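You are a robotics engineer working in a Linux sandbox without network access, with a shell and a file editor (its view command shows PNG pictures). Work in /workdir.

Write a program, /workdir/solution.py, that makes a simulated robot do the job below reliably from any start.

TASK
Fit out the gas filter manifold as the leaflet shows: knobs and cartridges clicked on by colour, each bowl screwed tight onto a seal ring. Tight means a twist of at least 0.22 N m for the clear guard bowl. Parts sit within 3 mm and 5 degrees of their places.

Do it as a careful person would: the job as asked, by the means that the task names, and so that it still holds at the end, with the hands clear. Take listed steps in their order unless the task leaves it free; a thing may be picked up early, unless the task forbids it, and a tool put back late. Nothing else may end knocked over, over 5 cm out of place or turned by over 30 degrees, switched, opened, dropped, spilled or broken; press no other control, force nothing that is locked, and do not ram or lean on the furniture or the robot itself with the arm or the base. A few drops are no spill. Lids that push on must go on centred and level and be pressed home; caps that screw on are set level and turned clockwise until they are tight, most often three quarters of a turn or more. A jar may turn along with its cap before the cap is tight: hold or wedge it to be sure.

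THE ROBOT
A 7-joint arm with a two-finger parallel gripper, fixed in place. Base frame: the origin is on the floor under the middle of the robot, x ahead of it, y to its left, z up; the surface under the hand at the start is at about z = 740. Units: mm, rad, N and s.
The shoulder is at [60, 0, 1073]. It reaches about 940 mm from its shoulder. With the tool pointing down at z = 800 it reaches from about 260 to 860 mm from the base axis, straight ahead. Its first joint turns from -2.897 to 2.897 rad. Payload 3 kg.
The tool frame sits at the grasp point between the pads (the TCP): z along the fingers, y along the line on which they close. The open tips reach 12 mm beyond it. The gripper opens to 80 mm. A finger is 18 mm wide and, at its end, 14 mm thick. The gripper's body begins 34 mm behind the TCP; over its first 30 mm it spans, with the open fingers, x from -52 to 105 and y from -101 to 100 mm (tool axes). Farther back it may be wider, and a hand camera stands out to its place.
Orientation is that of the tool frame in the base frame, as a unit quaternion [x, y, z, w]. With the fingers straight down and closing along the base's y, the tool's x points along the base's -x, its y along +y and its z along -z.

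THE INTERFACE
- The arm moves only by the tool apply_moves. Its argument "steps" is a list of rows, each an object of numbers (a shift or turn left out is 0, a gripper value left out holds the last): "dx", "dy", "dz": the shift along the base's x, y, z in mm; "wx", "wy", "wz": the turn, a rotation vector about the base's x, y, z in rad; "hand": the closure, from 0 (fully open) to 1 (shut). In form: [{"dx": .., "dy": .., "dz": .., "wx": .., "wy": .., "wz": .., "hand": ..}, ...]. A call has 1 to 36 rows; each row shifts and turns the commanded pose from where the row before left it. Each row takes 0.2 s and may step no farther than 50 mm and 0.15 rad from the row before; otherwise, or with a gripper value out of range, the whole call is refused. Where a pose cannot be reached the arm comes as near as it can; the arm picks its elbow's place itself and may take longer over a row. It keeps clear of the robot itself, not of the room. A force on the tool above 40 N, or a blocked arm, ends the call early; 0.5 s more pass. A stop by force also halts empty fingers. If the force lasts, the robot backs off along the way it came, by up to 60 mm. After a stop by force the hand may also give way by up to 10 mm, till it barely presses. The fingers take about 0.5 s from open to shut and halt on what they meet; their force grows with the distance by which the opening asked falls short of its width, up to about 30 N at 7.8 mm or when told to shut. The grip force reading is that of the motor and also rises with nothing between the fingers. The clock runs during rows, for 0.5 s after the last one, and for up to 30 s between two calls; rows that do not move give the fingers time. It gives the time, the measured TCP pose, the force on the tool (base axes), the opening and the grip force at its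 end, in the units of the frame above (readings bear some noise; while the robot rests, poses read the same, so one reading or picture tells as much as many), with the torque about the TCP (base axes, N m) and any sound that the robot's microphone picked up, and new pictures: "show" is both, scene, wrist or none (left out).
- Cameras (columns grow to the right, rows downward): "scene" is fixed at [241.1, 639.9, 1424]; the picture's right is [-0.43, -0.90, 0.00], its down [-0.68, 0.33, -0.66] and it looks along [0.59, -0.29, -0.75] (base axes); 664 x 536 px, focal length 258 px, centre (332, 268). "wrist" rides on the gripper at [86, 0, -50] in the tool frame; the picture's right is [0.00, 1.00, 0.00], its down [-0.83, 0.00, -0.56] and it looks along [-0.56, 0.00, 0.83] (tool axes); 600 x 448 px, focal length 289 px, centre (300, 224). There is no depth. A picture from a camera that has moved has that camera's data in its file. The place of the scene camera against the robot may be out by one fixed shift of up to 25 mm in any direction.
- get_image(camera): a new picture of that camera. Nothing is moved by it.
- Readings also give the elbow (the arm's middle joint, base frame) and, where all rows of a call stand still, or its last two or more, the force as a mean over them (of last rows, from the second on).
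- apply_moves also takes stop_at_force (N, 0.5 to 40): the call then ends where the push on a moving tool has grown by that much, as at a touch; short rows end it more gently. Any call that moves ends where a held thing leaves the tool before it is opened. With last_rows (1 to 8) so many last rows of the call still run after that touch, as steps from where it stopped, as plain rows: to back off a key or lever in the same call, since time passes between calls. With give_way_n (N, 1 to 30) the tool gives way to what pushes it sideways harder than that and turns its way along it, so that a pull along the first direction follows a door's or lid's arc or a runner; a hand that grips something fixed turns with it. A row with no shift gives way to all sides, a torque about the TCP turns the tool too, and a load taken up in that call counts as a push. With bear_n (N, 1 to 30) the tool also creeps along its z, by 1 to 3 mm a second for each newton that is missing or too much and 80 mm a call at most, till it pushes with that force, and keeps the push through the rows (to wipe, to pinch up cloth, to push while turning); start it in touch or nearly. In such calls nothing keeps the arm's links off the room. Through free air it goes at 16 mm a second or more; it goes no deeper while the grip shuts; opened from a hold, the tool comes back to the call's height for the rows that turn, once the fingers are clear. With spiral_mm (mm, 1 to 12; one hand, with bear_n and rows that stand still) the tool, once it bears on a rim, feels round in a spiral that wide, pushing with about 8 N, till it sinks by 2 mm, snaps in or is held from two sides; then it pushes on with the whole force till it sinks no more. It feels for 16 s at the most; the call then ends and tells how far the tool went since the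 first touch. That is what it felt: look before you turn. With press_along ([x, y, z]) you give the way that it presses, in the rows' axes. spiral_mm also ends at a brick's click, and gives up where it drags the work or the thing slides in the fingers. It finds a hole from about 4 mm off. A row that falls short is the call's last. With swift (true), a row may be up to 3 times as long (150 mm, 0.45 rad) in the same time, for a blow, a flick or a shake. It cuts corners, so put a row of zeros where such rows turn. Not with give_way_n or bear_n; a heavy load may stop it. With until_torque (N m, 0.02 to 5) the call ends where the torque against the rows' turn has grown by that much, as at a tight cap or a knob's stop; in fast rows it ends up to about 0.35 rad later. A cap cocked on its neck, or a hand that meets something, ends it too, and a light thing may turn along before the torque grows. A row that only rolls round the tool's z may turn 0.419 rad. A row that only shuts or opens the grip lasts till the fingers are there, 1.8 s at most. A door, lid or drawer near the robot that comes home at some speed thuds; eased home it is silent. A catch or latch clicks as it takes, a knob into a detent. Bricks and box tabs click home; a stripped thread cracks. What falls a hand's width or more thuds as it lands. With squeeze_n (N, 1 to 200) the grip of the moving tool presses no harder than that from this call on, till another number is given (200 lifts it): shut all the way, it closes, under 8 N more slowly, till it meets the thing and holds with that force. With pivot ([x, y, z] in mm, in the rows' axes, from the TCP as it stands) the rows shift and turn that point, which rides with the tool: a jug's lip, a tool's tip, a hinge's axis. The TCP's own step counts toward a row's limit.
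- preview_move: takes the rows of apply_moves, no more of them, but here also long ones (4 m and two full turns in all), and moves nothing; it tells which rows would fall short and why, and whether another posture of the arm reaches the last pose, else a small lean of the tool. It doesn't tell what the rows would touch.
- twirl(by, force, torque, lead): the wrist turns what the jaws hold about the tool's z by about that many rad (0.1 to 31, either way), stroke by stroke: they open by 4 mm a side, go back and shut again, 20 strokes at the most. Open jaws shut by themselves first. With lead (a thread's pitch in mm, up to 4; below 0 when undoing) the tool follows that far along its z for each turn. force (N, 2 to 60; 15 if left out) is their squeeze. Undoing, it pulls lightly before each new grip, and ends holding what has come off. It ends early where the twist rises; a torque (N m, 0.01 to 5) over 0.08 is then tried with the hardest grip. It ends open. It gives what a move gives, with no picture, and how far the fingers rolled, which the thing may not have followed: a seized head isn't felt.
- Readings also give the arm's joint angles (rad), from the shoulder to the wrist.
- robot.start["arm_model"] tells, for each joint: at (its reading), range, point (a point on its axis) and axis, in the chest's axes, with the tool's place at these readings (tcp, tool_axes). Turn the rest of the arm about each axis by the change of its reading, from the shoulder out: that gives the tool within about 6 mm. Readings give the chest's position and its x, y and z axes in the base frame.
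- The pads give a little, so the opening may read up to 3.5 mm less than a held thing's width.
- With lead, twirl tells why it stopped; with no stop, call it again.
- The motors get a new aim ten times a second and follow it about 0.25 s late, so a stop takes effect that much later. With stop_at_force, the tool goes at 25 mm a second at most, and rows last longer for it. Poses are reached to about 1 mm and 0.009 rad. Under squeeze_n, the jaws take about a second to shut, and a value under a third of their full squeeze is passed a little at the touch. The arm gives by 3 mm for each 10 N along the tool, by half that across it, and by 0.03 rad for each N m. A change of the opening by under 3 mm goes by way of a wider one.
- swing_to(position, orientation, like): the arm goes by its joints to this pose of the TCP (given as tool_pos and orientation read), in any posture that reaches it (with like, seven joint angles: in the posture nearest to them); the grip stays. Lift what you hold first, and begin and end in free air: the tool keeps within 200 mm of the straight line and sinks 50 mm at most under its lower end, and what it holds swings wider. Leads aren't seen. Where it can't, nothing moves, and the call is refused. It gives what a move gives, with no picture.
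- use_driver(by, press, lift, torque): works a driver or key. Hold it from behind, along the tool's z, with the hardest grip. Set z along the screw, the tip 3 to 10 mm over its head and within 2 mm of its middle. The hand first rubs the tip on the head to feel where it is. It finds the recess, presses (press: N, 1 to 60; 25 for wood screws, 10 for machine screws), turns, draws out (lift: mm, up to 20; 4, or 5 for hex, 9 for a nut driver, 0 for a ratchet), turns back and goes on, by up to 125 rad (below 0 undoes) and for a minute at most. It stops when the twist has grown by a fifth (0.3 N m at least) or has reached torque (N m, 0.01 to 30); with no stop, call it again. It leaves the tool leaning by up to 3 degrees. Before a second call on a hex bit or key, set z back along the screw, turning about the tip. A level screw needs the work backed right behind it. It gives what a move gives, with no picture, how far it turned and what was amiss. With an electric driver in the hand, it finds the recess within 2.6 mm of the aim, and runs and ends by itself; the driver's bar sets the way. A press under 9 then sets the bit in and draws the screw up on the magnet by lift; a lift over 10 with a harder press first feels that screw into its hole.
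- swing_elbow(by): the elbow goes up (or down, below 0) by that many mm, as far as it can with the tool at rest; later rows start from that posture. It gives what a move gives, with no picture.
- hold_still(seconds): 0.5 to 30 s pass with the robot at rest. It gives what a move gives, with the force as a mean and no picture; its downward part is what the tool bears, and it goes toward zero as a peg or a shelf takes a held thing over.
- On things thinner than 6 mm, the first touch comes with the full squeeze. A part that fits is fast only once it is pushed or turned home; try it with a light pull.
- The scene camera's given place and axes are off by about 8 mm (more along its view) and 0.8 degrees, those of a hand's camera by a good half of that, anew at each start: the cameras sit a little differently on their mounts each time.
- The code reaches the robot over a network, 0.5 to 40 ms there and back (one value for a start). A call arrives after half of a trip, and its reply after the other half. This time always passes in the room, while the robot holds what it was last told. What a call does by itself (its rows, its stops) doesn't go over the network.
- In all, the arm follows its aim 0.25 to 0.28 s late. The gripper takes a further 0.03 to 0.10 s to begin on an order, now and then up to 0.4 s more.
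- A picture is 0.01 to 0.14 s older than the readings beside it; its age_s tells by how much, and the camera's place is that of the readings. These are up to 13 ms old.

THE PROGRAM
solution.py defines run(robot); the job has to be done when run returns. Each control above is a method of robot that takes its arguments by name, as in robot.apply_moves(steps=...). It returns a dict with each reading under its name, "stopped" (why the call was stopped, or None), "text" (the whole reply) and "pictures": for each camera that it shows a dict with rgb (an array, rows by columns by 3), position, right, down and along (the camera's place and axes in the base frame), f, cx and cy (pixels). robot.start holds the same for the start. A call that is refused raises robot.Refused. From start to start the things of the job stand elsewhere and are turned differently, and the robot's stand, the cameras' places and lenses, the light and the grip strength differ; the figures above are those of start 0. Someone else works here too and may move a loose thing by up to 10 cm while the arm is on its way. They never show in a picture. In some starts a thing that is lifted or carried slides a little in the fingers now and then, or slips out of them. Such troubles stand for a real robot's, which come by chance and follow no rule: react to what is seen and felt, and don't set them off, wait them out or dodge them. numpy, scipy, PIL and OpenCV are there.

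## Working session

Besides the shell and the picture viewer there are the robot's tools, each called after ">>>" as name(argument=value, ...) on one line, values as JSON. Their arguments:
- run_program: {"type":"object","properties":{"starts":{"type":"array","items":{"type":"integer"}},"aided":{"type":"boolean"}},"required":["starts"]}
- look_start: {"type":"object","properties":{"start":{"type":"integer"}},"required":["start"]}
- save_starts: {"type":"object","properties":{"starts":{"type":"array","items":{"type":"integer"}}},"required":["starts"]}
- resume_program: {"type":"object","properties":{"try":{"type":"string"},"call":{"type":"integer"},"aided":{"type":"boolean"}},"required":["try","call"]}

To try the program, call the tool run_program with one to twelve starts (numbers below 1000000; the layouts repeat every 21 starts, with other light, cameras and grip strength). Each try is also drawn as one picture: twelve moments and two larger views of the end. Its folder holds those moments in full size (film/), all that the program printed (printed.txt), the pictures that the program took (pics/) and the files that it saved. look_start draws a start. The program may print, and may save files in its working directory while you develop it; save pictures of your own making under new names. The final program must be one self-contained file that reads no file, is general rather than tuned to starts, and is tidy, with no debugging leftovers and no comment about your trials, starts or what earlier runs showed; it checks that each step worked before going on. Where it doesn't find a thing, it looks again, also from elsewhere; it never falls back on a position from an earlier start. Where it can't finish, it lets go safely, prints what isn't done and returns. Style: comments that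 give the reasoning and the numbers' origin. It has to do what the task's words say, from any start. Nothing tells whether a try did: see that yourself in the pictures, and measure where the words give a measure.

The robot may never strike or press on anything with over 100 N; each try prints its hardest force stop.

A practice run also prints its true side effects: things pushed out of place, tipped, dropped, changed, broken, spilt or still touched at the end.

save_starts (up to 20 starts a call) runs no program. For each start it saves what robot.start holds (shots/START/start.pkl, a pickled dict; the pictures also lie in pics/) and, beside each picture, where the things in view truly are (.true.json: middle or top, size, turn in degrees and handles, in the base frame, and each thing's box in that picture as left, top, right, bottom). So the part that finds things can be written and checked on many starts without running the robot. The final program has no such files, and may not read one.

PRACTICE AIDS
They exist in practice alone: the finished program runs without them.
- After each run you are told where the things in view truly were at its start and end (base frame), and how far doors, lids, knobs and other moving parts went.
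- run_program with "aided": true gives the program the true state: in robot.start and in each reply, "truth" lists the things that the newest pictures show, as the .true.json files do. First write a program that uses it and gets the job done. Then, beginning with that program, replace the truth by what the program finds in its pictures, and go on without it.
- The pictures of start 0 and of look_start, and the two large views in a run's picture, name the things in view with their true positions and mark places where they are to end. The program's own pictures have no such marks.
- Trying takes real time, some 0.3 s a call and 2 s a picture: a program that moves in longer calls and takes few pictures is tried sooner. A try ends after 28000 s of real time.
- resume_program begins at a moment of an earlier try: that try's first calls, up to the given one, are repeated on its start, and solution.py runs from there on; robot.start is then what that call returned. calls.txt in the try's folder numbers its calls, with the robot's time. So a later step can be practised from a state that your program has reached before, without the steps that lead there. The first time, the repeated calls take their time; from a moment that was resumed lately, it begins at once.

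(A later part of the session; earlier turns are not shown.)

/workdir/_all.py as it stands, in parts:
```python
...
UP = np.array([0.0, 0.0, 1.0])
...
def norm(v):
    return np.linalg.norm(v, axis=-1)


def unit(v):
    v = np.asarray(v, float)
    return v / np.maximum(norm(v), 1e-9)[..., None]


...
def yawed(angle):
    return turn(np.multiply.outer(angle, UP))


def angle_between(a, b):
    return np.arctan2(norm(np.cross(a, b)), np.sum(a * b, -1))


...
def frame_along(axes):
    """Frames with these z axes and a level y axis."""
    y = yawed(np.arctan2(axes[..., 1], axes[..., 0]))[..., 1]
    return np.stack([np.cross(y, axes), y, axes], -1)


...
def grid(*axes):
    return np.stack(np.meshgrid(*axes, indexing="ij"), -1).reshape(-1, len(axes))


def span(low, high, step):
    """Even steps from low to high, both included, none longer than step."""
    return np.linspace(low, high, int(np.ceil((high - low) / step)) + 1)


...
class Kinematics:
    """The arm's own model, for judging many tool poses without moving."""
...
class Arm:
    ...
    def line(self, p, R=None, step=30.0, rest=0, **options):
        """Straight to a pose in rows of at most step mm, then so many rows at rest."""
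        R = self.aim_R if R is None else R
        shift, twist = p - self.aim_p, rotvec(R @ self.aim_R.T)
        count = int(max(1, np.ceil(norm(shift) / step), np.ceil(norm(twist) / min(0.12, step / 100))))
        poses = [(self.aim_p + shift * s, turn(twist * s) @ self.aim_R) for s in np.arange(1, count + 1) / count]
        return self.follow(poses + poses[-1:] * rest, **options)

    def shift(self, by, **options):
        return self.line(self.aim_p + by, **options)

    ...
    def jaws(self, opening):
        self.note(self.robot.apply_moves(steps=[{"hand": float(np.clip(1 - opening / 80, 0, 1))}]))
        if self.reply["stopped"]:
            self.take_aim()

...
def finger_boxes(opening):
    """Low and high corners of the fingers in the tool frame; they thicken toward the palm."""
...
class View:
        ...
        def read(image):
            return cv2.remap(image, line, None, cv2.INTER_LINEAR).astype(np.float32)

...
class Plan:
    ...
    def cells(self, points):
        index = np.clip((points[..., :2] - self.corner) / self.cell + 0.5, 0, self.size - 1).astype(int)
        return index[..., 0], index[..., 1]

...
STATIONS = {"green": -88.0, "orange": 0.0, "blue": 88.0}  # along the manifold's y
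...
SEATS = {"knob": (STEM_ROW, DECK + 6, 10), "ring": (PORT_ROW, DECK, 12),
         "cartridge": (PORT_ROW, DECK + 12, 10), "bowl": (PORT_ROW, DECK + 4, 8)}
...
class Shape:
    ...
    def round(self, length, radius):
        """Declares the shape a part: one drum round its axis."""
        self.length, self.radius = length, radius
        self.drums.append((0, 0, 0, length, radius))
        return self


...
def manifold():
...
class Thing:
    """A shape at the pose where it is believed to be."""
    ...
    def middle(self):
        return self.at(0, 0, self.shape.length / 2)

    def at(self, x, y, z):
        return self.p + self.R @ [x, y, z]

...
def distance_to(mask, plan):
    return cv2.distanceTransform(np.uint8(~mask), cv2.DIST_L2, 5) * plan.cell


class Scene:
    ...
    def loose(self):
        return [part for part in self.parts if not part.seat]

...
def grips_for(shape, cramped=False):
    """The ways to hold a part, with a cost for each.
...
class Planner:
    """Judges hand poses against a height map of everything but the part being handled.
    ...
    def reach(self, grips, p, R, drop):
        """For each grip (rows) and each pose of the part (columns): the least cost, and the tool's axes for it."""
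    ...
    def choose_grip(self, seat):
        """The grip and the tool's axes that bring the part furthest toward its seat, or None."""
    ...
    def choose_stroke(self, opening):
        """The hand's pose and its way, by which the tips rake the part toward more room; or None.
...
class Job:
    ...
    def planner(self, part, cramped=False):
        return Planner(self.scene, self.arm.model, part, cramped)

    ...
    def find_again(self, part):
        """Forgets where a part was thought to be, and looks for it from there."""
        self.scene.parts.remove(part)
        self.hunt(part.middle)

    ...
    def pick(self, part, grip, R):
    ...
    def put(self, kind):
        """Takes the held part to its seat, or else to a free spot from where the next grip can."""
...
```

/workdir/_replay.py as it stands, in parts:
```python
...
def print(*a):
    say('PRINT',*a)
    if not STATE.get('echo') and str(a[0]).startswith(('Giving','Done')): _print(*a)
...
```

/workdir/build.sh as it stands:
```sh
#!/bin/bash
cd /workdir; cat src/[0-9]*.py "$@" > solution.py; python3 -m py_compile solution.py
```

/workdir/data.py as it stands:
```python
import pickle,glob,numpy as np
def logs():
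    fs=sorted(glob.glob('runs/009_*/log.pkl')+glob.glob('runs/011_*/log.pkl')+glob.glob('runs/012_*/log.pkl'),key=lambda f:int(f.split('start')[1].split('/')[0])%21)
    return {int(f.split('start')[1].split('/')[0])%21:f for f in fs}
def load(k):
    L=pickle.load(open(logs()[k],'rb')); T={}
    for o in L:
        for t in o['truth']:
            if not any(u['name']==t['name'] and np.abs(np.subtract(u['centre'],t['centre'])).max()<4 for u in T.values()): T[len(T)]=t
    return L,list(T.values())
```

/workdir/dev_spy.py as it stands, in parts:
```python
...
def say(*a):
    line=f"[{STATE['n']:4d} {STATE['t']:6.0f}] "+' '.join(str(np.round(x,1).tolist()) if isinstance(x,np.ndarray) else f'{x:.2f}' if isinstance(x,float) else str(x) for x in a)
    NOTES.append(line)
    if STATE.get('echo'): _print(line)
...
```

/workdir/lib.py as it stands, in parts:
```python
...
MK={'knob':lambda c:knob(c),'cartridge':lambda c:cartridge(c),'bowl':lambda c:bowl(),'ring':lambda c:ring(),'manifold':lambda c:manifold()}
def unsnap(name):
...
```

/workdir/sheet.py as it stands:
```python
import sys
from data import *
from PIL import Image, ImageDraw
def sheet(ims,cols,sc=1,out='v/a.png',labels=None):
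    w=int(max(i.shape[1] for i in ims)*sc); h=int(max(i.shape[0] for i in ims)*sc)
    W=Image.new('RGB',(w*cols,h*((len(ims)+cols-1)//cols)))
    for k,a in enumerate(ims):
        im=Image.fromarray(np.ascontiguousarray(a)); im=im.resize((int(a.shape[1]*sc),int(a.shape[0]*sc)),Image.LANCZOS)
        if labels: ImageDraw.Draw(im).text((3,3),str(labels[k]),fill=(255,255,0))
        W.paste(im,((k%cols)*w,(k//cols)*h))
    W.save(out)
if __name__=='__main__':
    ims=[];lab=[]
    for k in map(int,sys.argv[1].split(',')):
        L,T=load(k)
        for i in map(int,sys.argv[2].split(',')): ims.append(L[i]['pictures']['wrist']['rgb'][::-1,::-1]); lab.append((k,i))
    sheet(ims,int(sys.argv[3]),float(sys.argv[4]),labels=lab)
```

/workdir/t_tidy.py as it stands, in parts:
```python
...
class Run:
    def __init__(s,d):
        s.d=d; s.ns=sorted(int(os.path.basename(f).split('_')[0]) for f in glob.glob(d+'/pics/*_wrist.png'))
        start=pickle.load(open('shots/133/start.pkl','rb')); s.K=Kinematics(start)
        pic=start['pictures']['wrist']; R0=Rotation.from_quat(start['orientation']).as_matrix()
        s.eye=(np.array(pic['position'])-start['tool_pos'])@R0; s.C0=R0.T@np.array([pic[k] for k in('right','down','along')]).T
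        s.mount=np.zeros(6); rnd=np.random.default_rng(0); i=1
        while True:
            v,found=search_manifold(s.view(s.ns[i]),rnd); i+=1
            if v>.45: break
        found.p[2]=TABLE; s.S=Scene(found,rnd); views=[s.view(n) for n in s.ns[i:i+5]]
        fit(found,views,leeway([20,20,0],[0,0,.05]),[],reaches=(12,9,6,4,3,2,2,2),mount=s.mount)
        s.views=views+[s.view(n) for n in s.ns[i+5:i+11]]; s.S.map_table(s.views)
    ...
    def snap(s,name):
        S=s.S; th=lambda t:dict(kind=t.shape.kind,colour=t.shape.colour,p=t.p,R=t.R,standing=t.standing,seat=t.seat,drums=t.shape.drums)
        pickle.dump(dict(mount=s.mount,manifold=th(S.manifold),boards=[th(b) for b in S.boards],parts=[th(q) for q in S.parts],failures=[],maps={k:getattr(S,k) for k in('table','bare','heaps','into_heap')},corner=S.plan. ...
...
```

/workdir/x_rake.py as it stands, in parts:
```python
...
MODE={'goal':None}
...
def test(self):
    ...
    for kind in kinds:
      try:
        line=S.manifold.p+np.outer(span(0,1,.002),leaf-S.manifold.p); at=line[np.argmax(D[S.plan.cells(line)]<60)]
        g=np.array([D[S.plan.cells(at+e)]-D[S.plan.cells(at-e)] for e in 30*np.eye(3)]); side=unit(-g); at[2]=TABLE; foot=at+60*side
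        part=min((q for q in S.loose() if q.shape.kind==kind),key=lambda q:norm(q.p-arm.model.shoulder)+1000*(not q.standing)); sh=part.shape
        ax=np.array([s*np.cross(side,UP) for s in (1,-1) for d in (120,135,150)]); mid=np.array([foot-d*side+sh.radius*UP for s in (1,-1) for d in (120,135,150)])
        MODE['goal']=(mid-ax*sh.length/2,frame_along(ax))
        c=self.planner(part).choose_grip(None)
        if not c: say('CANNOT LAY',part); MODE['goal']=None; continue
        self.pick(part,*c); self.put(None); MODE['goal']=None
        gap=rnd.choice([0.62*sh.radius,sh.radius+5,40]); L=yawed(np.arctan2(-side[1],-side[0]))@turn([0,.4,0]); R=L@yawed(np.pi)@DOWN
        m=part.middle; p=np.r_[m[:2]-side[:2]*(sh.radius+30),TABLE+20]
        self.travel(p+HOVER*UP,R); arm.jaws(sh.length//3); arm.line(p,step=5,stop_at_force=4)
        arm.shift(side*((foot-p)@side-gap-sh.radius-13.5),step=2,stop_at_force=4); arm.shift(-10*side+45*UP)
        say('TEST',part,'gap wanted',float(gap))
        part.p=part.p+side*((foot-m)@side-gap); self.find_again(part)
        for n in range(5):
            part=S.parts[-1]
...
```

>>> run_program(starts=[182,170,171,172,173,174,175,176], aided=true)

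```text
start 182: the program ran to its end; ended at 96 s after 74 calls; force stops 0; side effects: none; picture: runs/039_start182/film.png
truly, at the start (base frame, mm): black seal ring middle [68.0, 666.0, 760.0], turned -44.0 degrees; black seal ring middle [121.0, 614.0, 760.0], turned -44.0 degrees; black seal ring middle [174.0, 562.0, 760.0], turned -44.0 degrees; blue valve knob middle [567.0, 195.0, 758.0], turned 107.0 degrees; blue oil cartridge middle [648.0, 311.0, 787.0], turned -13.0 degrees; clear guard bowl middle [158.0, 820.0, 799.0], turned 9.0 degrees; orange valve knob middle [478.0, 171.0, 748.0], turned -26.0 degrees; orange water cartridge middle [700.0, 174.0, 797.0], turned -60.0 degrees; clear guard bowl middle [230.0, 720.0, 799.0], turned -67.0 degrees; green valve knob middle [569.0, 107.0, 758.0], turned -155.0 degrees; green oxygen cartridge middle [535.0, 279.0, 797.0], turned -86.0 degrees; clear guard bowl middle [228.0, 609.0, 809.0], turned -172.0 degrees; cartridge board middle [584.0, 204.0, 749.0], turned -47.0 degrees
truly, at the end (base frame, mm): black seal ring middle [68.0, 666.0, 760.0], turned -44.0 degrees; black seal ring middle [121.0, 614.0, 760.0], turned -44.0 degrees; black seal ring middle [174.0, 562.0, 760.0], turned -44.0 degrees; blue valve knob middle [567.0, 195.0, 758.0], turned 107.0 degrees; blue oil cartridge middle [648.0, 311.0, 787.0], turned -13.0 degrees; clear guard bowl middle [158.0, 820.0, 799.0], turned 9.0 degrees; orange valve knob middle [478.0, 171.0, 748.0], turned -26.0 degrees; orange water cartridge middle [700.0, 174.0, 797.0], turned -60.0 degrees; clear guard bowl middle [230.0, 720.0, 799.0], turned -67.0 degrees; green oxygen cartridge middle [535.0, 279.0, 797.0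], turned -86.0 degrees; clear guard bowl middle [228.0, 609.0, 809.0], turned -172.0 degrees; cartridge board middle [584.0, 204.0, 749.0], turned -47.0 degrees; filter manifold middle [389.0, 474.0, 764.0], turned -45.0 degrees; gas filter leaflet middle [801.0, 598.0, 873.0], turned -38.0 degrees

start 170: the program ran to its end; ended at 53 s after 48 calls; force stops 0; side effects: none; picture: runs/039_start170/film.png
truly, at the start (base frame, mm): black seal ring middle [482.0, 544.0, 760.0], turned -90.0 degrees; black seal ring middle [482.0, 470.0, 760.0], turned -90.0 degrees; black seal ring middle [482.0, 396.0, 760.0], turned -90.0 degrees; blue valve knob middle [440.0, -143.0, 758.0], turned 92.0 degrees; blue oil cartridge middle [644.0, -194.0, 787.0], turned -88.0 degrees; clear guard bowl middle [631.0, 533.0, 799.0], turned 157.0 degrees; orange valve knob middle [433.0, -88.0, 758.0], turned -143.0 degrees; orange water cartridge middle [635.0, -240.0, 787.0], turned -116.0 degrees; clear guard bowl middle [655.0, 434.0, 799.0], turned -24.0 degrees; green valve knob middle [504.0, -320.0, 748.0], turned 167.0 degrees; green oxygen cartridge middle [641.0, -85.0, 787.0], turned -102.0 degrees; clear guard bowl middle [566.0, 396.0, 809.0], turned -90.0 degrees; cartridge board middle [465.0, -141.0, 749.0], turned -98.0 degrees; filter manifold middle [560.0, 160.0, 764.0], turned -90.0 degrees
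truly, at the end (base frame, mm): black seal ring middle [482.0, 544.0, 760.0], turned -90.0 degrees; black seal ring middle [482.0, 470.0, 760.0], turned -90.0 degrees; black seal ring middle [482.0, 396.0, 760.0], turned -90.0 degrees; blue valve knob middle [440.0, -143.0, 758.0], turned 92.0 degrees; clear guard bowl middle [631.0, 533.0, 799.0], turned 157.0 degrees; orange valve knob middle [433.0, -88.0, 758.0], turned -143.0 degrees; clear guard bowl middle [655.0, 434.0, 799.0], turned -24.0 degrees; green oxygen cartridge middle [641.0, -85.0, 787.0], turned -102.0 degrees; clear guard bowl middle [566.0, 396.0, 809.0], turned -90.0 degrees; bowl board middle [520.0, 470.0, 751.0], turned -90.0 degrees

start 171: the program ran to its end; ended at 47 s after 45 calls; force stops 0; side effects: none; picture: runs/039_start171/film.png
truly, at the start (base frame, mm): black seal ring middle [482.0, 544.0, 760.0], turned -90.0 degrees; black seal ring middle [482.0, 470.0, 760.0], turned -90.0 degrees; black seal ring middle [482.0, 396.0, 760.0], turned -90.0 degrees; blue valve knob middle [486.0, -128.0, 758.0], turned 77.0 degrees; blue oil cartridge middle [628.0, -112.0, 787.0], turned 97.0 degrees; clear guard bowl middle [658.0, 547.0, 799.0], turned -5.0 degrees; orange valve knob middle [425.0, -88.0, 754.0], turned 155.0 degrees; orange water cartridge middle [545.0, -182.0, 797.0], turned -72.0 degrees; clear guard bowl middle [683.0, 490.0, 761.0], turned -88.0 degrees; green valve knob middle [518.0, -291.0, 748.0], turned 167.0 degrees; green oxygen cartridge middle [569.0, -49.0, 797.0], turned 160.0 degrees; clear guard bowl middle [602.0, 408.0, 809.0], turned -94.0 degrees; filter manifold middle [560.0, 160.0, 764.0], turned -90.0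 degrees; cartridge board middle [520.0, -150.0, 749.0], turned -90.0 degrees
truly, at the end (base frame, mm): black seal ring middle [482.0, 544.0, 760.0], turned -90.0 degrees; black seal ring middle [482.0, 470.0, 760.0], turned -90.0 degrees; black seal ring middle [482.0, 396.0, 760.0], turned -90.0 degrees; blue oil cartridge middle [628.0, -112.0, 787.0], turned 97.0 degrees; clear guard bowl middle [658.0, 547.0, 799.0], turned -5.0 degrees; clear guard bowl middle [683.0, 490.0, 761.0], turned -88.0 degrees; green oxygen cartridge middle [569.0, -49.0, 797.0], turned 160.0 degrees; clear guard bowl middle [602.0, 408.0, 809.0], turned -94.0 degrees; bowl board middle [520.0, 470.0, 751.0], turned -90.0 degrees

start 172: the program ran to its end; ended at 186 s after 107 calls; force stops 0; side effects: none; picture: runs/039_start172/film.png
truly, at the start (base frame, mm): black seal ring middle [756.0, 28.0, 760.0], turned -130.0 degrees; black seal ring middle [708.0, -29.0, 760.0], turned -130.0 degrees; black seal ring middle [660.0, -85.0, 760.0], turned -130.0 degrees; blue valve knob middle [279.0, -499.0, 758.0], turned -119.0 degrees; blue oil cartridge middle [404.0, -612.0, 753.0], turned 46.0 degrees; clear guard bowl middle [924.0, -100.0, 762.0], turned 47.0 degrees; orange valve knob middle [281.0, -410.0, 758.0], turned 131.0 degrees; orange water cartridge middle [227.0, -629.0, 787.0], turned -10.0 degrees; clear guard bowl middle [772.0, -104.0, 809.0], turned -158.0 degrees; green valve knob middle [148.0, -508.0, 748.0], turned 148.0 degrees; green oxygen cartridge middle [353.0, -482.0, 797.0], turned 153.0 degrees; clear guard bowl middle [709.0, -156.0, 809.0], turned 140.0 degrees; cartridge board middle [297.0, -509.0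, 749.0], turned -135.0 degrees; filter manifold middle [544.0, -318.0, 764.0], turned -135.0 degrees
truly, at the end (base frame, mm): black seal ring middle [756.0, 28.0, 760.0], turned -130.0 degrees; black seal ring middle [708.0, -29.0, 760.0], turned -130.0 degrees; black seal ring middle [660.0, -85.0, 760.0], turned -130.0 degrees; blue valve knob middle [279.0, -499.0, 758.0], turned -119.0 degrees; blue oil cartridge middle [404.0, -612.0, 753.0], turned 46.0 degrees; clear guard bowl middle [924.0, -100.0, 762.0], turned 47.0 degrees; orange valve knob middle [281.0, -410.0, 758.0], turned 131.0 degrees; orange water cartridge middle [227.0, -629.0, 787.0], turned -10.0 degrees; clear guard bowl middle [772.0, -104.0, 809.0], turned -158.0 degrees; green valve knob middle [148.0, -508.0, 748.0], turned 148.0 degrees; green oxygen cartridge middle [516.0, -133.0, 753.0], turned 149.0 degrees; clear guard bowl middle [709.0, -156.0, 809.0], turned 140.0 degrees; bowl board middle [737.0, -53.0, 751.0], turned -130.0 degrees; filter manifold middle [544.0, -318.0, 764.0], turned -135.0 degrees
truly, parts that move: white sample mailer right outer wall turns from 90 (shut) to 0 (open) degrees: -0 at the start, -0 to -0 on the way, -0 at the end; white sample mailer left front ear turns from 90 (shut) to 0 (open) degrees: -0 at the start, -0 to -0 on the way, -0 at the end; white sample mailer front wall turns from 90 (shut) to 0 (open) degrees: 0 at the start, 0 to 0 on the way, 0 at the end

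start 173: the program ran to its end; ended at 173 s after 113 calls; force stops 0; side effects: none; picture: runs/039_start173/film.png
truly, at the start (base frame, mm): black seal ring middle [127.0, 593.0, 760.0], turned -44.0 degrees; blue valve knob middle [488.0, 213.0, 758.0], turned -23.0 degrees; blue oil cartridge middle [641.0, 341.0, 787.0], turned -107.0 degrees; clear guard bowl middle [-12.0, 812.0, 761.0], turned -129.0 degrees; orange valve knob middle [429.0, 225.0, 748.0], turned 114.0 degrees; orange water cartridge middle [698.0, 310.0, 787.0], turned 11.0 degrees; clear guard bowl middle [179.0, 825.0, 799.0], turned 105.0 degrees; green valve knob middle [651.0, 123.0, 748.0], turned 132.0 degrees; green oxygen cartridge middle [582.0, 414.0, 753.0], turned 133.0 degrees; clear guard bowl middle [234.0, 747.0, 799.0], turned -108.0 degrees; filter manifold middle [354.0, 509.0, 764.0], turned -45.0 degrees; bowl board middle [100.0, 671.0, 751.0], turned -44.0 degrees
truly, at the end (base frame, mm): black seal ring middle [20.0, 696.0, 760.0], turned -44.0 degrees; black seal ring middle [73.0, 644.0, 760.0], turned -44.0 degrees; black seal ring middle [127.0, 593.0, 760.0], turned -44.0 degrees; blue valve knob middle [488.0, 213.0, 758.0], turned -23.0 degrees; blue oil cartridge middle [641.0, 341.0, 787.0], turned -107.0 degrees; orange valve knob middle [429.0, 225.0, 748.0], turned 114.0 degrees; orange water cartridge middle [698.0, 310.0, 787.0], turned 11.0 degrees; clear guard bowl middle [179.0, 825.0, 799.0], turned 105.0 degrees; green valve knob middle [651.0, 123.0, 748.0], turned 132.0 degrees; green oxygen cartridge middle [582.0, 414.0, 753.0], turned 133.0 degrees; clear guard bowl middle [188.0, 467.0, 762.0], turned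 -150.0 degrees; bowl board middle [100.0, 671.0, 751.0], turned -44.0 degrees; filter manifold middle [354.0, 509.0, 764.0], turned -45.0 degrees; cartridge board middle [526.0, 267.0, 749.0], turned -50.0 degrees
truly, parts that move: white sample mailer front wall turns from 90 (shut) to 0 (open) degrees: 0 at the start, 0 to 0 on the way, 0 at the end

start 174: the program ran to its end; ended at 300 s after 195 calls; force stops 1, the hardest at 40 N; side effects: none; picture: runs/039_start174/film.png
truly, at the start (base frame, mm): black seal ring middle [515.0, 646.0, 760.0], turned -86.0 degrees; black seal ring middle [520.0, 572.0, 760.0], turned -86.0 degrees; black seal ring middle [525.0, 498.0, 760.0], turned -86.0 degrees; blue valve knob middle [532.0, -50.0, 758.0], turned -90.0 degrees; blue oil cartridge middle [610.0, -32.0, 797.0], turned -59.0 degrees; clear guard bowl middle [689.0, 607.0, 799.0], turned 149.0 degrees; orange valve knob middle [465.0, 28.0, 752.0], turned -89.0 degrees; orange water cartridge middle [600.0, -220.0, 787.0], turned -59.0 degrees; clear guard bowl middle [604.0, 578.0, 809.0], turned -86.0 degrees; green valve knob middle [564.0, -118.0, 758.0], turned 83.0 degrees; green oxygen cartridge middle [682.0, -2.0, 787.0], turned 43.0 degrees; clear guard bowl middle [683.0, 476.0, 799.0], turned -131.0 degrees; cartridge board middle [570.0, -50.0, 749.0], turned -90.0 degrees; filter manifold middle [610.0, 260.0, 764.0], turned -90.0 degrees
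truly, at the end (base frame, mm): black seal ring middle [515.0, 646.0, 760.0], turned -86.0 degrees; black seal ring middle [520.0, 572.0, 760.0], turned -86.0 degrees; black seal ring middle [525.0, 498.0, 760.0], turned -86.0 degrees; blue valve knob middle [532.0, -50.0, 758.0], turned -90.0 degrees; blue oil cartridge middle [457.0, 369.0, 753.0], turned 1.0 degrees; clear guard bowl middle [689.0, 607.0, 799.0], turned 149.0 degrees; orange valve knob middle [465.0, 28.0, 752.0], turned -89.0 degrees; orange water cartridge middle [600.0, -220.0, 787.0], turned -59.0 degrees; clear guard bowl middle [604.0, 578.0, 809.0], turned -86.0 degrees; green valve knob middle [564.0, -118.0, 758.0], turned 83.0 degrees; green oxygen cartridge middle [682.0, -2.0, 787.0], turned 43.0 degrees; clear guard bowl middle [491.0, -255.0, 799.0], turned -162.0 degrees; cartridge board middle [570.0, -50.0, 749.0], turned -90.0 degrees

start 175: the program ran to its end; ended at 46 s after 45 calls; force stops 0; side effects: none; picture: runs/039_start175/film.png
truly, at the start (base frame, mm): black seal ring middle [527.0, 577.0, 760.0], turned -94.0 degrees; black seal ring middle [523.0, 503.0, 760.0], turned -94.0 degrees; black seal ring middle [518.0, 429.0, 760.0], turned -94.0 degrees; blue valve knob middle [446.0, -91.0, 748.0], turned 105.0 degrees; blue oil cartridge middle [603.0, -73.0, 797.0], turned 134.0 degrees; clear guard bowl middle [697.0, 638.0, 799.0], turned -115.0 degrees; orange valve knob middle [476.0, -25.0, 754.0], turned -162.0 degrees; orange water cartridge middle [616.0, -206.0, 797.0], turned -33.0 degrees; clear guard bowl middle [694.0, 568.0, 799.0], turned 99.0 degrees; green valve knob middle [462.0, -202.0, 748.0], turned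 67.0 degrees; green oxygen cartridge middle [603.0, 3.0, 797.0], turned -66.0 degrees; clear guard bowl middle [671.0, 436.0, 799.0], turned -174.0 degrees; filter manifold middle [610.0, 210.0, 764.0], turned -90.0 degrees; cartridge board middle [570.0, -100.0, 749.0], turned -90.0 degrees
truly, at the end (base frame, mm): black seal ring middle [527.0, 577.0, 760.0], turned -94.0 degrees; black seal ring middle [523.0, 503.0, 760.0], turned -94.0 degrees; black seal ring middle [518.0, 429.0, 760.0], turned -94.0 degrees; blue valve knob middle [446.0, -91.0, 748.0], turned 105.0 degrees; blue oil cartridge middle [603.0, -73.0, 797.0], turned 134.0 degrees; clear guard bowl middle [697.0, 638.0, 799.0], turned -115.0 degrees; orange valve knob middle [476.0, -25.0, 754.0], turned -162.0 degrees; orange water cartridge middle [616.0, -206.0, 797.0], turned -33.0 degrees; clear guard bowl middle [694.0, 568.0, 799.0], turned 99.0 degrees; green valve knob middle [462.0, -202.0, 748.0], turned 67.0 degrees; green oxygen cartridge middle [603.0, 3.0, 797.0], turned -66.0 degrees; clear guard bowl middle [671.0, 436.0, 799.0], turned -174.0 degrees; bowl board middle [561.0, 501.0, 751.0], turned -94.0 degrees

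start 176: the program ran to its end; ended at 48 s after 45 calls; force stops 0; side effects: none; picture: runs/039_start176/film.png
truly, at the start (base frame, mm): black seal ring middle [45.0, 707.0, 760.0], turned -47.0 degrees; black seal ring middle [95.0, 653.0, 760.0], turned -47.0 degrees; black seal ring middle [146.0, 600.0, 760.0], turned -47.0 degrees; blue valve knob middle [530.0, 238.0, 758.0], turned 73.0 degrees; blue oil cartridge middle [621.0, 280.0, 797.0], turned 149.0 degrees; clear guard bowl middle [90.0, 783.0, 809.0], turned 43.0 degrees; orange valve knob middle [403.0, 267.0, 753.0], turned 151.0 degrees; orange water cartridge middle [691.0, 275.0, 787.0], turned -105.0 degrees; clear guard bowl middle [191.0, 795.0, 799.0], turned 145.0 degrees; green valve knob middle [595.0, 140.0, 748.0], turned -149.0 degrees; green oxygen cartridge middle [522.0, 474.0, 753.0], turned -39.0 degrees; clear guard bowl middle [194.0, 653.0, 809.0], turned 27.0 degrees; filter manifold middle [354.0, 509.0, 764.0], turned -45.0 degrees; bowl board middle [123.0, 680.0, 751.0], turned -47.0 degrees; cartridge board middle [544.0, 262.0, 749.0], turned -45.0 degrees
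truly, at the end (base frame, mm): black seal ring middle [45.0, 707.0, 760.0], turned -47.0 degrees; black seal ring middle [95.0, 653.0, 760.0], turned -47.0 degrees; black seal ring middle [146.0, 600.0, 760.0], turned -47.0 degrees; blue valve knob middle [530.0, 238.0, 758.0], turned 73.0 degrees; blue oil cartridge middle [621.0, 280.0, 797.0], turned 149.0 degrees; clear guard bowl middle [90.0, 783.0, 809.0], turned 43.0 degrees; orange valve knob middle [403.0, 267.0, 753.0], turned 151.0 degrees; orange water cartridge middle [691.0, 275.0, 787.0], turned -105.0 degrees; clear guard bowl middle [191.0, 795.0, 799.0], turned 145.0 degrees; green valve knob middle [595.0, 140.0, 748.0], turned -149.0 degrees; green oxygen cartridge middle [522.0, 474.0, 753.0], turned -39.0 degrees; clear guard bowl middle [194.0, 653.0, 809.0], turned 27.0 degrees; bowl board middle [123.0, 680.0, 751.0], turned -47.0 degrees
```

```bash
cd /workdir && for s in 182 170 171 172 173 174 175 176; do echo == $s; grep -v "like\|names\|flip\|held\|calib" runs/039_start$s/notes.txt | cut -c1-190; done; grep -h names runs/039_*/notes.txt | tr ',' '\n' | sed "s/.*'\(.*\)'.*/\1/" | sort | uniq -c
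```

```text
== 182
[  10     10] swing
[  32     33] swing
[  44     47] swing
[  55     59] SURVEY 12 mount [-0.9, 0.9, -1.4] [6.8, -4.6, 5.8] []
[  55     59] PICK green cartridge [-34.0, -241.0, 57.0] slant 53 skew 0.00 [0.0, 0.0, 82.0] [0.0, 0.0, 7.0] R553 out-0.5 sd0.8 roll2.1
[  59     76] HUNT [-34.0, -244.0, 57.0] ['green cartridge']
[  63     84] swing
[  74     96]  found green cartridge [-34.0, -241.0, 57.0] True err [-0.2, -0.4, 0.5] tilt 0.00 / 0 missing 0
[  74     96] PRINT Trying again: the green cartridge was not where it had been.
[  74     96] CANNOT LAY orange knob
[  74     96] END real 119.07
== 170
[  31     33] swing
[  37     41] swing
[  48     53] SURVEY 12 mount [2.3, 1.9, 4.9] [3.1, -10.2, -2.9] []
[  48     53] CANNOT LAY green cartridge
[  48     53] CANNOT LAY orange knob
[  48     53] END real 80.03
== 171
[  22     23] swing
[  45     47] SURVEY 12 mount [2.8, -0.2, -4.2] [-4.2, 2.3, 3.2] ['orange knob:30', 'bowl:91']
[  45     47] CANNOT LAY green cartridge
[  45     47] CANNOT LAY blue knob
[  45     47] END real 80.34
== 172
[  42     45] SURVEY 12 mount [-4.6, -3.1, -10.8] [0.6, -3.2, 11.0] ['blue cartridge:91', 'bowl:91']
[  42     45] PICK green cartridge [-15.0, -251.0, 57.0] slant 45 skew 0.00 [0.0, 0.0, 82.0] [0.0, 0.0, 7.0] R565 out0.0 sd0.8 roll1.6
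[  53     77]  gripped w 25.10 grip [57.9, -0.0, 65.0]
[  53     77] GOAL lay [84.0, -110.0, 13.0] 90
[  60     91] stop apply_moves stopped in row 13: the force on the tool changed by as much as was ask [0.7, 0.1, 1.6] z 757.60
[  67    106] stop apply_moves stopped in row 27: the force on the tool changed by as much as was ask [-0.3, 0.5, 0.0] z 795.30
[  70    121] TEST green cartridge gap wanted 8.06
[  70    121] HUNT [194.0, -90.0, 13.0] ['green cartridge']
[  75    128] swing
[  86    140]  found green cartridge [82.0, -107.0, 12.0] False err [0.5, 1.0, -0.6] tilt 90.20 / 90 missing 0
[  86    140] GAP green cartridge 122.29 axis -0.01 err [0.5, 1.0, -0.6] tilt 90.20 / 90
[  86    140] PICK green cartridge [82.0, -107.0, 12.0] slant 90 skew 0.00 [0.0, 0.0, 88.0] [0.0, 0.0, 3.0] R655 out-0.0 sd0.0 roll-1.4
[  95    162]  gripped w 24.80 grip [87.6, 0.0, 4.0]
[  95    162] GOAL lay [-153.0, 108.0, 13.0] 90
[ 100    175] swing
[ 105    183] stop apply_moves stopped in row 14: the force on the tool changed by as much as was ask [-0.1, 0.7, 1.6] z 756.40
[ 107    186] RECOVERED green cartridge strokes 0
[ 107    186] CANNOT LAY orange knob
[ 107    186] END real 237.92
== 173
[  22     25] swing
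[  45     49] SURVEY 12 mount [-3.6, 3.2, -0.1] [3.1, 1.0, -2.0] ['green cartridge:91', 'bowl:92']
[  45     49] CANNOT LAY blue cartridge
[  45     49] PICK bowl [84.0, 253.0, 60.0] slant 53 skew 0.00 [0.0, 0.0, 108.0] [0.0, 0.0, 6.0] R766 out0.3 sd0.9 roll1.3
[  49     66] swing
[  63     85]  gripped w 40.00 grip [85.8, 0.0, 71.9]
[  63     85] GOAL lay [107.0, -88.0, 23.0] 90
[  68     94] swing
[  73    105] stop apply_moves stopped in row 18: the force on the tool changed by as much as was ask [0.1, 0.5, 0.3] z 763.90
[  80    120] stop apply_moves stopped in row 30: the force on the tool changed by as much as was ask [-0.2, 1.3, 0.6] z 781.00
[  81    122] stop apply_moves stopped in row 7: the force on the tool changed by as much as was aske [0.1, -0.3, 0.2] z 780.50
[  82    122] TEST bowl gap wanted 13.95
[  82    122] HUNT [211.0, -107.0, 19.0] ['bowl']
[  95    136]  found bowl [106.0, -87.0, 23.0] False err [-0.0, 0.0, 0.9] tilt 91.90 / 91 missing 0
[  95    136] GAP bowl 120.63 axis 0.01 err [-0.0, 0.0, 0.9] tilt 91.90 / 91
[  95    136] PICK bowl [106.0, -87.0, 23.0] slant 90 skew 0.00 [0.0, 0.0, 108.0] [0.0, 0.0, 2.0] R692 out-0.0 sd-0.0 roll1.2
[ 104    154]  gripped w 39.90 grip [108.1, 0.0, 2.0]
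[ 104    154] GOAL lay [-151.0, 88.0, 23.0] 90
[ 111    170] stop apply_moves stopped in row 15: the force on the tool changed by as much as was ask [0.0, 1.0, -1.1] z 764.60
[ 113    173] RECOVERED bowl strokes 0
[ 113    173] END real 199.87
== 174
[  28     28] swing
[  45     47] SURVEY 12 mount [-3.4, 1.3, -9.3] [-0.1, -5.6, 9.8] ['orange knob:85']
[  45     47] PICK blue cartridge [3.0, -292.0, 57.0] slant 53 skew 0.00 [0.0, 0.0, 82.0] [0.0, 0.0, 7.0] R552 out-0.1 sd0.9 roll1.6
[  56     77]  gripped w 25.00 grip [65.6, -0.0, 57.5]
[  56     77] GOAL lay [147.0, -115.0, 13.0] 90
[  63     94] stop apply_moves stopped in row 15: the force on the tool changed by as much as was ask [-0.2, -0.6, 0.8] z 760.70
[  71    110] stop apply_moves stopped in row 5: the force on the tool changed by as much as was aske [-0.9, -0.6, 1.7] z 759.60
[  72    111] TEST blue cartridge gap wanted 8.06
[  72    111] HUNT [259.0, -123.0, 15.0] ['blue cartridge']
[  73    111] short row 10 (row 10: the arm is stretched; short by 7.0 mm and 0.035 rad; no clear posture reaches the last pose from here; it does with the tool turned by
[  74    111] short row 22 (row 22: the arm is stretched; short by 7.0 mm and 0.0 rad; no clear posture reaches the last pose from here; it does with the tool turned by [
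[  75    111] short row 11 (row 11: the arm is stretched; short by 7.0 mm and 0.035 rad; no clear posture reaches the last pose from here; it does with the tool turned by
[  76    111] short row 23 (row 23: the arm is stretched; short by 7.0 mm and 0.0 rad; no clear posture reaches the last pose from here; it does with the tool turned by [
[  78    116] swing
[  78    116] PRINT One view is left out: the arm finds no way there.
[  85    121] short row 9, 11 (row 9: the arm is stretched; short by 7.0 mm and 0.122 rad; no clear posture reaches the last pose from here; it does with the tool turned 
[  86    121] short row 27 (row 27: the arm is stretched; short by 10.0 mm and 0.0 rad; no clear posture reaches the last pose from here; it does with the tool turned by 
[  87    121] short row 9, 11 (row 9: the arm is stretched; short by 7.0 mm and 0.122 rad; no clear posture reaches the last pose from here; it does with the tool turned 
[  88    121] short row 27 (row 27: the arm is stretched; short by 10.0 mm and 0.0 rad; no clear posture reaches the last pose from here; it does with the tool turned by 
[  90    127] swing
[  90    127] PRINT One view is left out: the arm finds no way there.
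[ 102    139]  found blue cartridge [149.0, -114.0, 12.0] False err [0.6, 1.0, -0.8] tilt 90.80 / 90 missing 0
[ 102    139] GAP blue cartridge 116.00 axis 0.00 err [0.6, 1.0, -0.8] tilt 90.80 / 90
[ 102    139] PICK blue cartridge [149.0, -114.0, 12.0] slant 90 skew 0.00 [0.0, 0.0, 47.0] [0.0, 0.0, 3.0] R713 out-0.0 sd-0.0 roll1.3
[ 115    164]  gripped w 24.40 grip [46.7, 0.0, 4.2]
[ 115    164] GOAL lay [-153.0, 109.0, 13.0] 90
[ 122    180] stop apply_moves stopped in row 15: the force on the tool changed by as much as was ask [0.1, 0.4, 1.2] z 755.50
[ 124    183] RECOVERED blue cartridge strokes 0
[ 124    183] PICK bowl [73.0, 216.0, 59.0] slant 53 skew 0.00 [0.0, 0.0, 108.0] [0.0, 0.0, 2.0] R784 out0.3 sd0.8 roll1.2
[ 129    189] swing
[ 141    206]  gripped w 40.10 grip [86.9, 0.0, 68.1]
[ 141    206] GOAL lay [147.0, -115.0, 22.0] 90
[ 146    215] swing
[ 151    225] stop apply_moves stopped in row 16: the force on the tool changed by as much as was ask [-0.1, 0.0, -0.5] z 762.30
[ 159    243] stop apply_moves stopped in row 10: the force on the tool passed its limit at 40 N (the [-0.5, -0.1, 0.1] z 761.10
[ 160    244] TEST bowl gap wanted 27.50
[ 160    244] HUNT [240.0, -121.0, 21.0] ['bowl']
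[ 173    258]  found bowl [148.0, -114.0, 22.0] False err [0.6, 1.3, 1.1] tilt 91.10 / 91 missing 0
[ 173    258] GAP bowl 118.00 axis 0.01 err [0.6, 1.3, 1.1] tilt 91.10 / 91
[ 173    258] PICK bowl [148.0, -114.0, 22.0] slant 53 skew 0.00 [0.0, 0.0, 108.0] [0.0, 0.0, 6.0] R729 out-0.2 sd-0.6 roll1.2
[ 184    277]  gripped w 40.10 grip [85.6, 0.0, 71.7]
[ 184    277] GOAL stand [-115.0, -513.0, 59.0] 0
[ 193    297] stop apply_moves stopped in row 11: the force on the tool changed by as much as was ask [0.3, -0.1, 0.0] z 853.10
[ 195    300] RECOVERED bowl strokes 0
[ 195    300] END real 361.64
== 175
[  25     25] swing
[  45     46] SURVEY 12 mount [1.4, 2.6, 3.8] [-5.5, -5.0, -0.9] ['orange knob:34']
[  45     46] CANNOT LAY green cartridge
[  45     46] CANNOT LAY blue knob
[  45     46] END real 71.11
== 176
[  22     23] swing
[  45     48] SURVEY 11 mount [-8.6, -0.1, -1.8] [-0.8, 12.3, -10.7] ['green cartridge:91']
[  45     48] CANNOT LAY blue cartridge
[  45     48] CANNOT LAY blue knob
[  45     48] END real 87.63
      8 black seal ring
      8 blue oil cartridge
      8 blue valve knob
      8 bowl board
      8 cartridge board
      8 clear guard bowl
      8 filter manifold
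      8 gas filter leaflet
      8 green oxygen cartridge
      8 green valve knob
      8 orange valve knob
      8 orange water cartridge
      5 teal t-shirt
      1 white laundry tub
```

View /workdir/runs/039_start174/film.png

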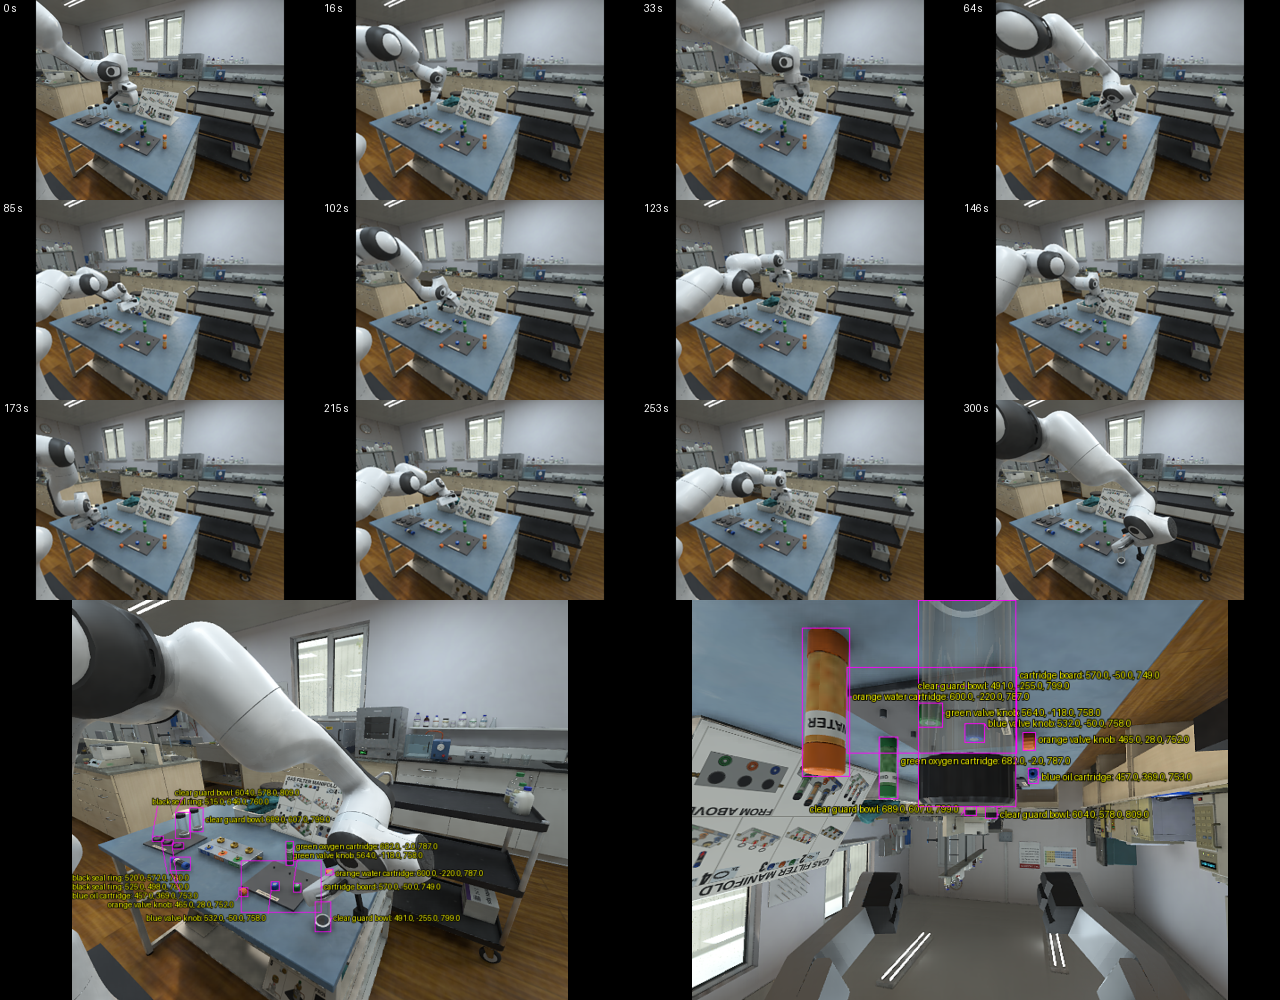

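```bash
cd /workdir && nproc && ./build.sh && cat > t_mksnap.py <<'E'
from t_tidy import *
d=sys.argv[1]; r=Run(d); r.snap('L'+d[-3:])
E
ls -d runs/03[78]_start* | OMP_NUM_THREADS=1 timeout 200 xargs -P 8 -n 1 python3 t_mksnap.py; ls v/snap_L* | wc -l
cat > t_rake3.py <<'E'
from lib import *
K=Kinematics(pickle.load(open('shots/133/start.pkl','rb')))
def fill(S,kind):
    S.parts=[]; order=list(SEATS)
    for k in order[:order.index(kind)+1]:
        for c,y in STATIONS.items():
            if k==kind and c=='blue': continue
            seat=(SEATS[k][0],y,SEATS[k][1]); S.parts.append(Thing(MK[k](c),S.manifold.at(*seat),S.manifold.R,seat))
name=sys.argv[1]; S,mount=unsnap(name); D=distance_to(S.into_heap>0,S.plan); rnd=np.random.default_rng(int(name[1:]))
for kind in ('cartridge','cartridge','bowl','knob'):
    fill(S,kind); sh=MK[kind]('blue')
    for _ in range(30):
        y=rnd.uniform(-260,260); gap=rnd.uniform(sh.radius,60); line=np.array([S.manifold.at(x,y,sh.radius) for x in span(90,400,1)])
        hit=D[S.plan.cells(line)]<gap
        if hit.any() and not hit[0]: break
    m=line[hit.argmax()]; side=unit([D[S.plan.cells(m-e)]-D[S.plan.cells(m+e)] for e in 12*np.eye(3)]); ax=yawed(rnd.normal()*.1)@np.cross(side,UP)
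    q=Thing(sh,m-ax*sh.length/2,frame_along(ax)); out=[]; loc=(m-S.manifold.p)@S.manifold.R
    for n in range(5):
        P=Planner(S,K,q); grips,_=grips_for(sh)
        if np.isfinite(P.reach(grips,q.p[None],frame_along(q.axis)[None],-0.8)[0]).any(): out.append('GRIP'); break
        if Planner(S,K,q,True).choose_grip(None): out.append('CRAMPED'); break
        c=Planner(S,K,q,True).choose_stroke(sh.length//3)
        if not c: out.append('STUCK'); break
        p,R,way=c; tips=min((p+grid(*zip(*b))@R.T)[:,2].min() for b in finger_boxes(20)); full=tips<q.middle[2]+.6*sh.radius
        q.p=q.p+unit(way)*(norm(way)-3 if full else 15); out.append(f"{'rake' if full else 'roll'}{norm(way):.0f}/lean{angle_between(R[:,2],-UP):.1f}{'F' if R[:,0]@way<0 else 'N'}")
    print(name,kind,'at',np.round(loc[:2]),'gap %.0f'%gap,'R %.0f'%norm((m-K.shoulder)[:2]),*out,flush=True)
E
seq 170 190 | sed 's/^/L/' | OMP_NUM_THREADS=1 timeout 280 xargs -P 8 -n 1 python3 t_rake3.py > /tmp/r3.txt; sort /tmp/r3.txt
```

```text
2
21
L170 bowl at [ 157. -231.] gap 47 R 661 rake50/lean0.3N CRAMPED
L170 cartridge at [210. 149.] gap 58 R 775 CRAMPED
L170 cartridge at [248. 242.] gap 22 R 850 rake80/lean0.6N CRAMPED
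L170 knob at [214. 188.] gap 55 R 795 CRAMPED
L171 bowl at [203. -56.] gap 39 R 710 CRAMPED
L171 cartridge at [ 167. -207.] gap 49 R 668 rake50/lean0.2N CRAMPED
L171 cartridge at [ 179. -119.] gap 52 R 680 rake25/lean0.2N STUCK
L171 knob at [259.  52.] gap 23 R 788 rake80/lean0.6F GRIP
L172 bowl at [162. -41.] gap 44 R 733 CRAMPED
L172 cartridge at [ 161. -171.] gap 56 R 729 rake25/lean0.3N CRAMPED
L172 cartridge at [ 169. -101.] gap 35 R 736 STUCK
L172 knob at [252. 182.] gap 13 R 873 rake80/lean0.8F CRAMPED
L173 bowl at [233. 153.] gap 31 R 857 roll80/lean0.6N rake50/lean0.5N CRAMPED
L173 cartridge at [ 167. -224.] gap 37 R 738 rake50/lean0.3N CRAMPED
L173 cartridge at [215.  -4.] gap 29 R 796 rake50/lean0.4N CRAMPED
L173 knob at [208. 232.] gap 57 R 866 CRAMPED
L174 bowl at [209. 244.] gap 56 R 911 STUCK
L174 cartridge at [213. 219.] gap 52 R 901 STUCK
L174 cartridge at [249. -46.] gap 18 R 827 rake80/lean0.4N CRAMPED
L174 knob at [255.  96.] gap 13 R 880 rake80/lean0.8F CRAMPED
L175 bowl at [237. 159.] gap 31 R 869 roll80/lean0.6N rake50/lean0.6N CRAMPED
L175 cartridge at [ 168. -238.] gap 18 R 718 rake50/lean0.5N STUCK
L175 cartridge at [165.  33.] gap 38 R 755 roll50/lean0.0N CRAMPED
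L175 knob at [140. -91.] gap 46 R 700 roll25/lean0.4N CRAMPED
L176 bowl at [235. 166.] gap 29 R 863 rake80/lean0.6N GRIP
L176 cartridge at [212. 192.] gap 52 R 851 CRAMPED
L176 cartridge at [245. 213.] gap 20 R 890 STUCK
L176 knob at [233. 102.] gap 30 R 840 CRAMPED
L177 bowl at [208. 150.] gap 57 R 839 CRAMPED
L177 cartridge at [181.  -7.] gap 28 R 759 rake80/lean0.5F CRAMPED
L177 cartridge at [197.  20.] gap 52 R 782 CRAMPED
L177 knob at [256.  72.] gap 13 R 854 roll80/lean0.6F rake80/lean0.6F GRIP
L178 bowl at [213. 158.] gap 50 R 935 STUCK
L178 cartridge at [239. 135.] gap 26 R 952 STUCK
L178 cartridge at [250. 136.] gap 15 R 963 STUCK
L178 knob at [ 178. -133.] gap 48 R 845 CRAMPED
L179 bowl at [136. -93.] gap 55 R 689 STUCK
L179 cartridge at [ 121. -193.] gap 48 R 672 rake25/lean0.3N STUCK
L179 cartridge at [212. 217.] gap 57 R 851 rake50/lean0.6N CRAMPED
L179 knob at [236. 236.] gap 33 R 881 CRAMPED
L180 bowl at [ 156. -105.] gap 59 R 731 STUCK
L180 cartridge at [ 185. -152.] gap 21 R 755 roll25/lean0.3N rake25/lean0.5F rake25/lean0.0N STUCK
L180 cartridge at [209.  40.] gap 44 R 813 CRAMPED
L180 knob at [ 165. -155.] gap 41 R 735 rake50/lean0.4N CRAMPED
L181 bowl at [229. 139.] gap 40 R 830 CRAMPED
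L181 cartridge at [222.  53.] gap 55 R 786 CRAMPED
L181 cartridge at [227. 149.] gap 41 R 834 CRAMPED
L181 knob at [225. -85.] gap 40 R 744 CRAMPED
L182 bowl at [268.  37.] gap 32 R 847 STUCK
L182 cartridge at [ 221. -105.] gap 50 R 788 CRAMPED
L182 cartridge at [ 253. -174.] gap 28 R 823 rake80/lean0.6N CRAMPED
L182 knob at [247. 247.] gap 16 R 887 roll80/lean0.8F CRAMPED
L183 bowl at [226. 187.] gap 36 R 892 STUCK
L183 cartridge at [ 132. -219.] gap 49 R 759 CRAMPED
L183 cartridge at [205. 235.] gap 55 R 889 roll80/lean0.8F rake50/lean0.8F CRAMPED
L183 knob at [184.  22.] gap 56 R 811 CRAMPED
L184 bowl at [242. -56.] gap 37 R 807 CRAMPED
L184 cartridge at [ 250. -251.] gap 40 R 801 rake80/lean0.4N GRIP
L184 cartridge at [218. 113.] gap 51 R 833 rake50/lean0.4N CRAMPED
L184 knob at [226. 109.] gap 44 R 839 CRAMPED
L185 bowl at [ 192. -247.] gap 34 R 772 rake50/lean0.4N CRAMPED
L185 cartridge at [ 185. -146.] gap 38 R 753 rake50/lean0.3N CRAMPED
L185 cartridge at [194. -60.] gap 28 R 762 CRAMPED
L185 knob at [ 201. -137.] gap 23 R 769 roll80/lean0.6N rake50/lean0.3N CRAMPED
L186 bowl at [ 187. -127.] gap 42 R 699 rake25/lean0.4N CRAMPED
L186 cartridge at [229. 115.] gap 42 R 820 rake80/lean0.5F GRIP
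L186 cartridge at [278.  25.] gap 43 R 828 STUCK
L186 knob at [214. 198.] gap 54 R 849 CRAMPED
L187 bowl at [240.  95.] gap 28 R 861 roll80/lean0.5F roll80/lean0.4F CRAMPED
L187 cartridge at [ 221. -102.] gap 53 R 794 rake50/lean0.3N CRAMPED
L187 cartridge at [ 247. -128.] gap 29 R 817 rake80/lean0.4N CRAMPED
L187 knob at [ 235. -237.] gap 45 R 801 CRAMPED
L188 bowl at [234.  95.] gap 34 R 841 rake80/lean0.5F GRIP
L188 cartridge at [ 115. -210.] gap 47 R 666 STUCK
L188 cartridge at [224.  58.] gap 47 R 819 rake80/lean0.5F CRAMPED
L188 knob at [250.  49.] gap 29 R 841 STUCK
L189 bowl at [ 161. -161.] gap 25 R 717 STUCK
L189 cartridge at [195.  -7.] gap 20 R 786 roll25/lean0.3N CRAMPED
L189 cartridge at [247. 170.] gap 20 R 905 STUCK
L189 knob at [149. -53.] gap 56 R 728 CRAMPED
L190 bowl at [246.  60.] gap 27 R 793 CRAMPED
L190 cartridge at [226.  80.] gap 41 R 782 rake80/lean0.3N GRIP
L190 cartridge at [278.  16.] gap 17 R 811 STUCK
L190 knob at [242. 257.] gap 23 R 876 rake80/lean0.8F CRAMPED
```

```bash
cd /workdir && python3 - <<'E'
s=open('x_rake.py').read()
a=s.index("    kinds=["); b=s.index("        for n in range(5):")
s=s[:a]+'''    kinds=['cartridge',['bowl','knob'][rnd.integers(2)]]; high=S.heaps; low=S.slopes
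    for kind in kinds:
      try:
        part=min((q for q in S.loose() if q.shape.kind==kind),key=lambda q:norm(q.p-arm.model.shoulder)+1000*(not q.standing)); sh=part.shape; c=None
        for _ in range(12):
            gap=sh.radius+rnd.uniform(3,10); y=rnd.uniform(-200,120); line=np.array([S.manifold.at(x,y,0) for x in span(90,400,1)])
            hit=D[S.plan.cells(line)]<gap
            if not hit.any() or hit[0]: continue
            m=line[hit.argmax()]; side=unit([D[S.plan.cells(m-e)]-D[S.plan.cells(m+e)] for e in 12*np.eye(3)]); along=np.cross(side,UP)*rnd.choice([-1,1])
            if abs(D[S.plan.cells(m+100*along)]-gap)>8: continue
            S.heaps=high
            if not self.planner(Thing(sh,m+sh.radius*UP+(kind!='knob')*15*along,frame_along(along)),True).choose_stroke(20): continue
            S.heaps=low; MODE['goal']=(m[None],np.eye(3)[None]); c=self.planner(part).choose_grip(None)
            if c: break
        if not c: say('CANNOT LAY',part); MODE['goal']=None; S.heaps=high; continue
        self.pick(part,*c); self.put(None); MODE['goal']=None; S.heaps=high
        if kind!='knob':
            arm.jaws(0); arm.shift(-55*along,step=5,stop_at_force=4) or arm.shift(-36*UP,step=5,stop_at_force=4) or arm.shift(75*along,step=4,stop_at_force=4); arm.shift(60*UP,rest=8)
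        say('TEST',part,'gap wanted',float(gap)); self.find_again(part)
'''+s[b:]
s=s.replace('''MODE['goal']=None
        if self.part''','''MODE['goal']=None; S.heaps=high
        if 'was not where' in str(trouble) and len(kinds)<3: kinds.append(kind)
        if self.part''')
open('x_rake.py','w').write(s)
E
./build.sh dev_spy.py x_rake.py
```

```text
(no output)
```

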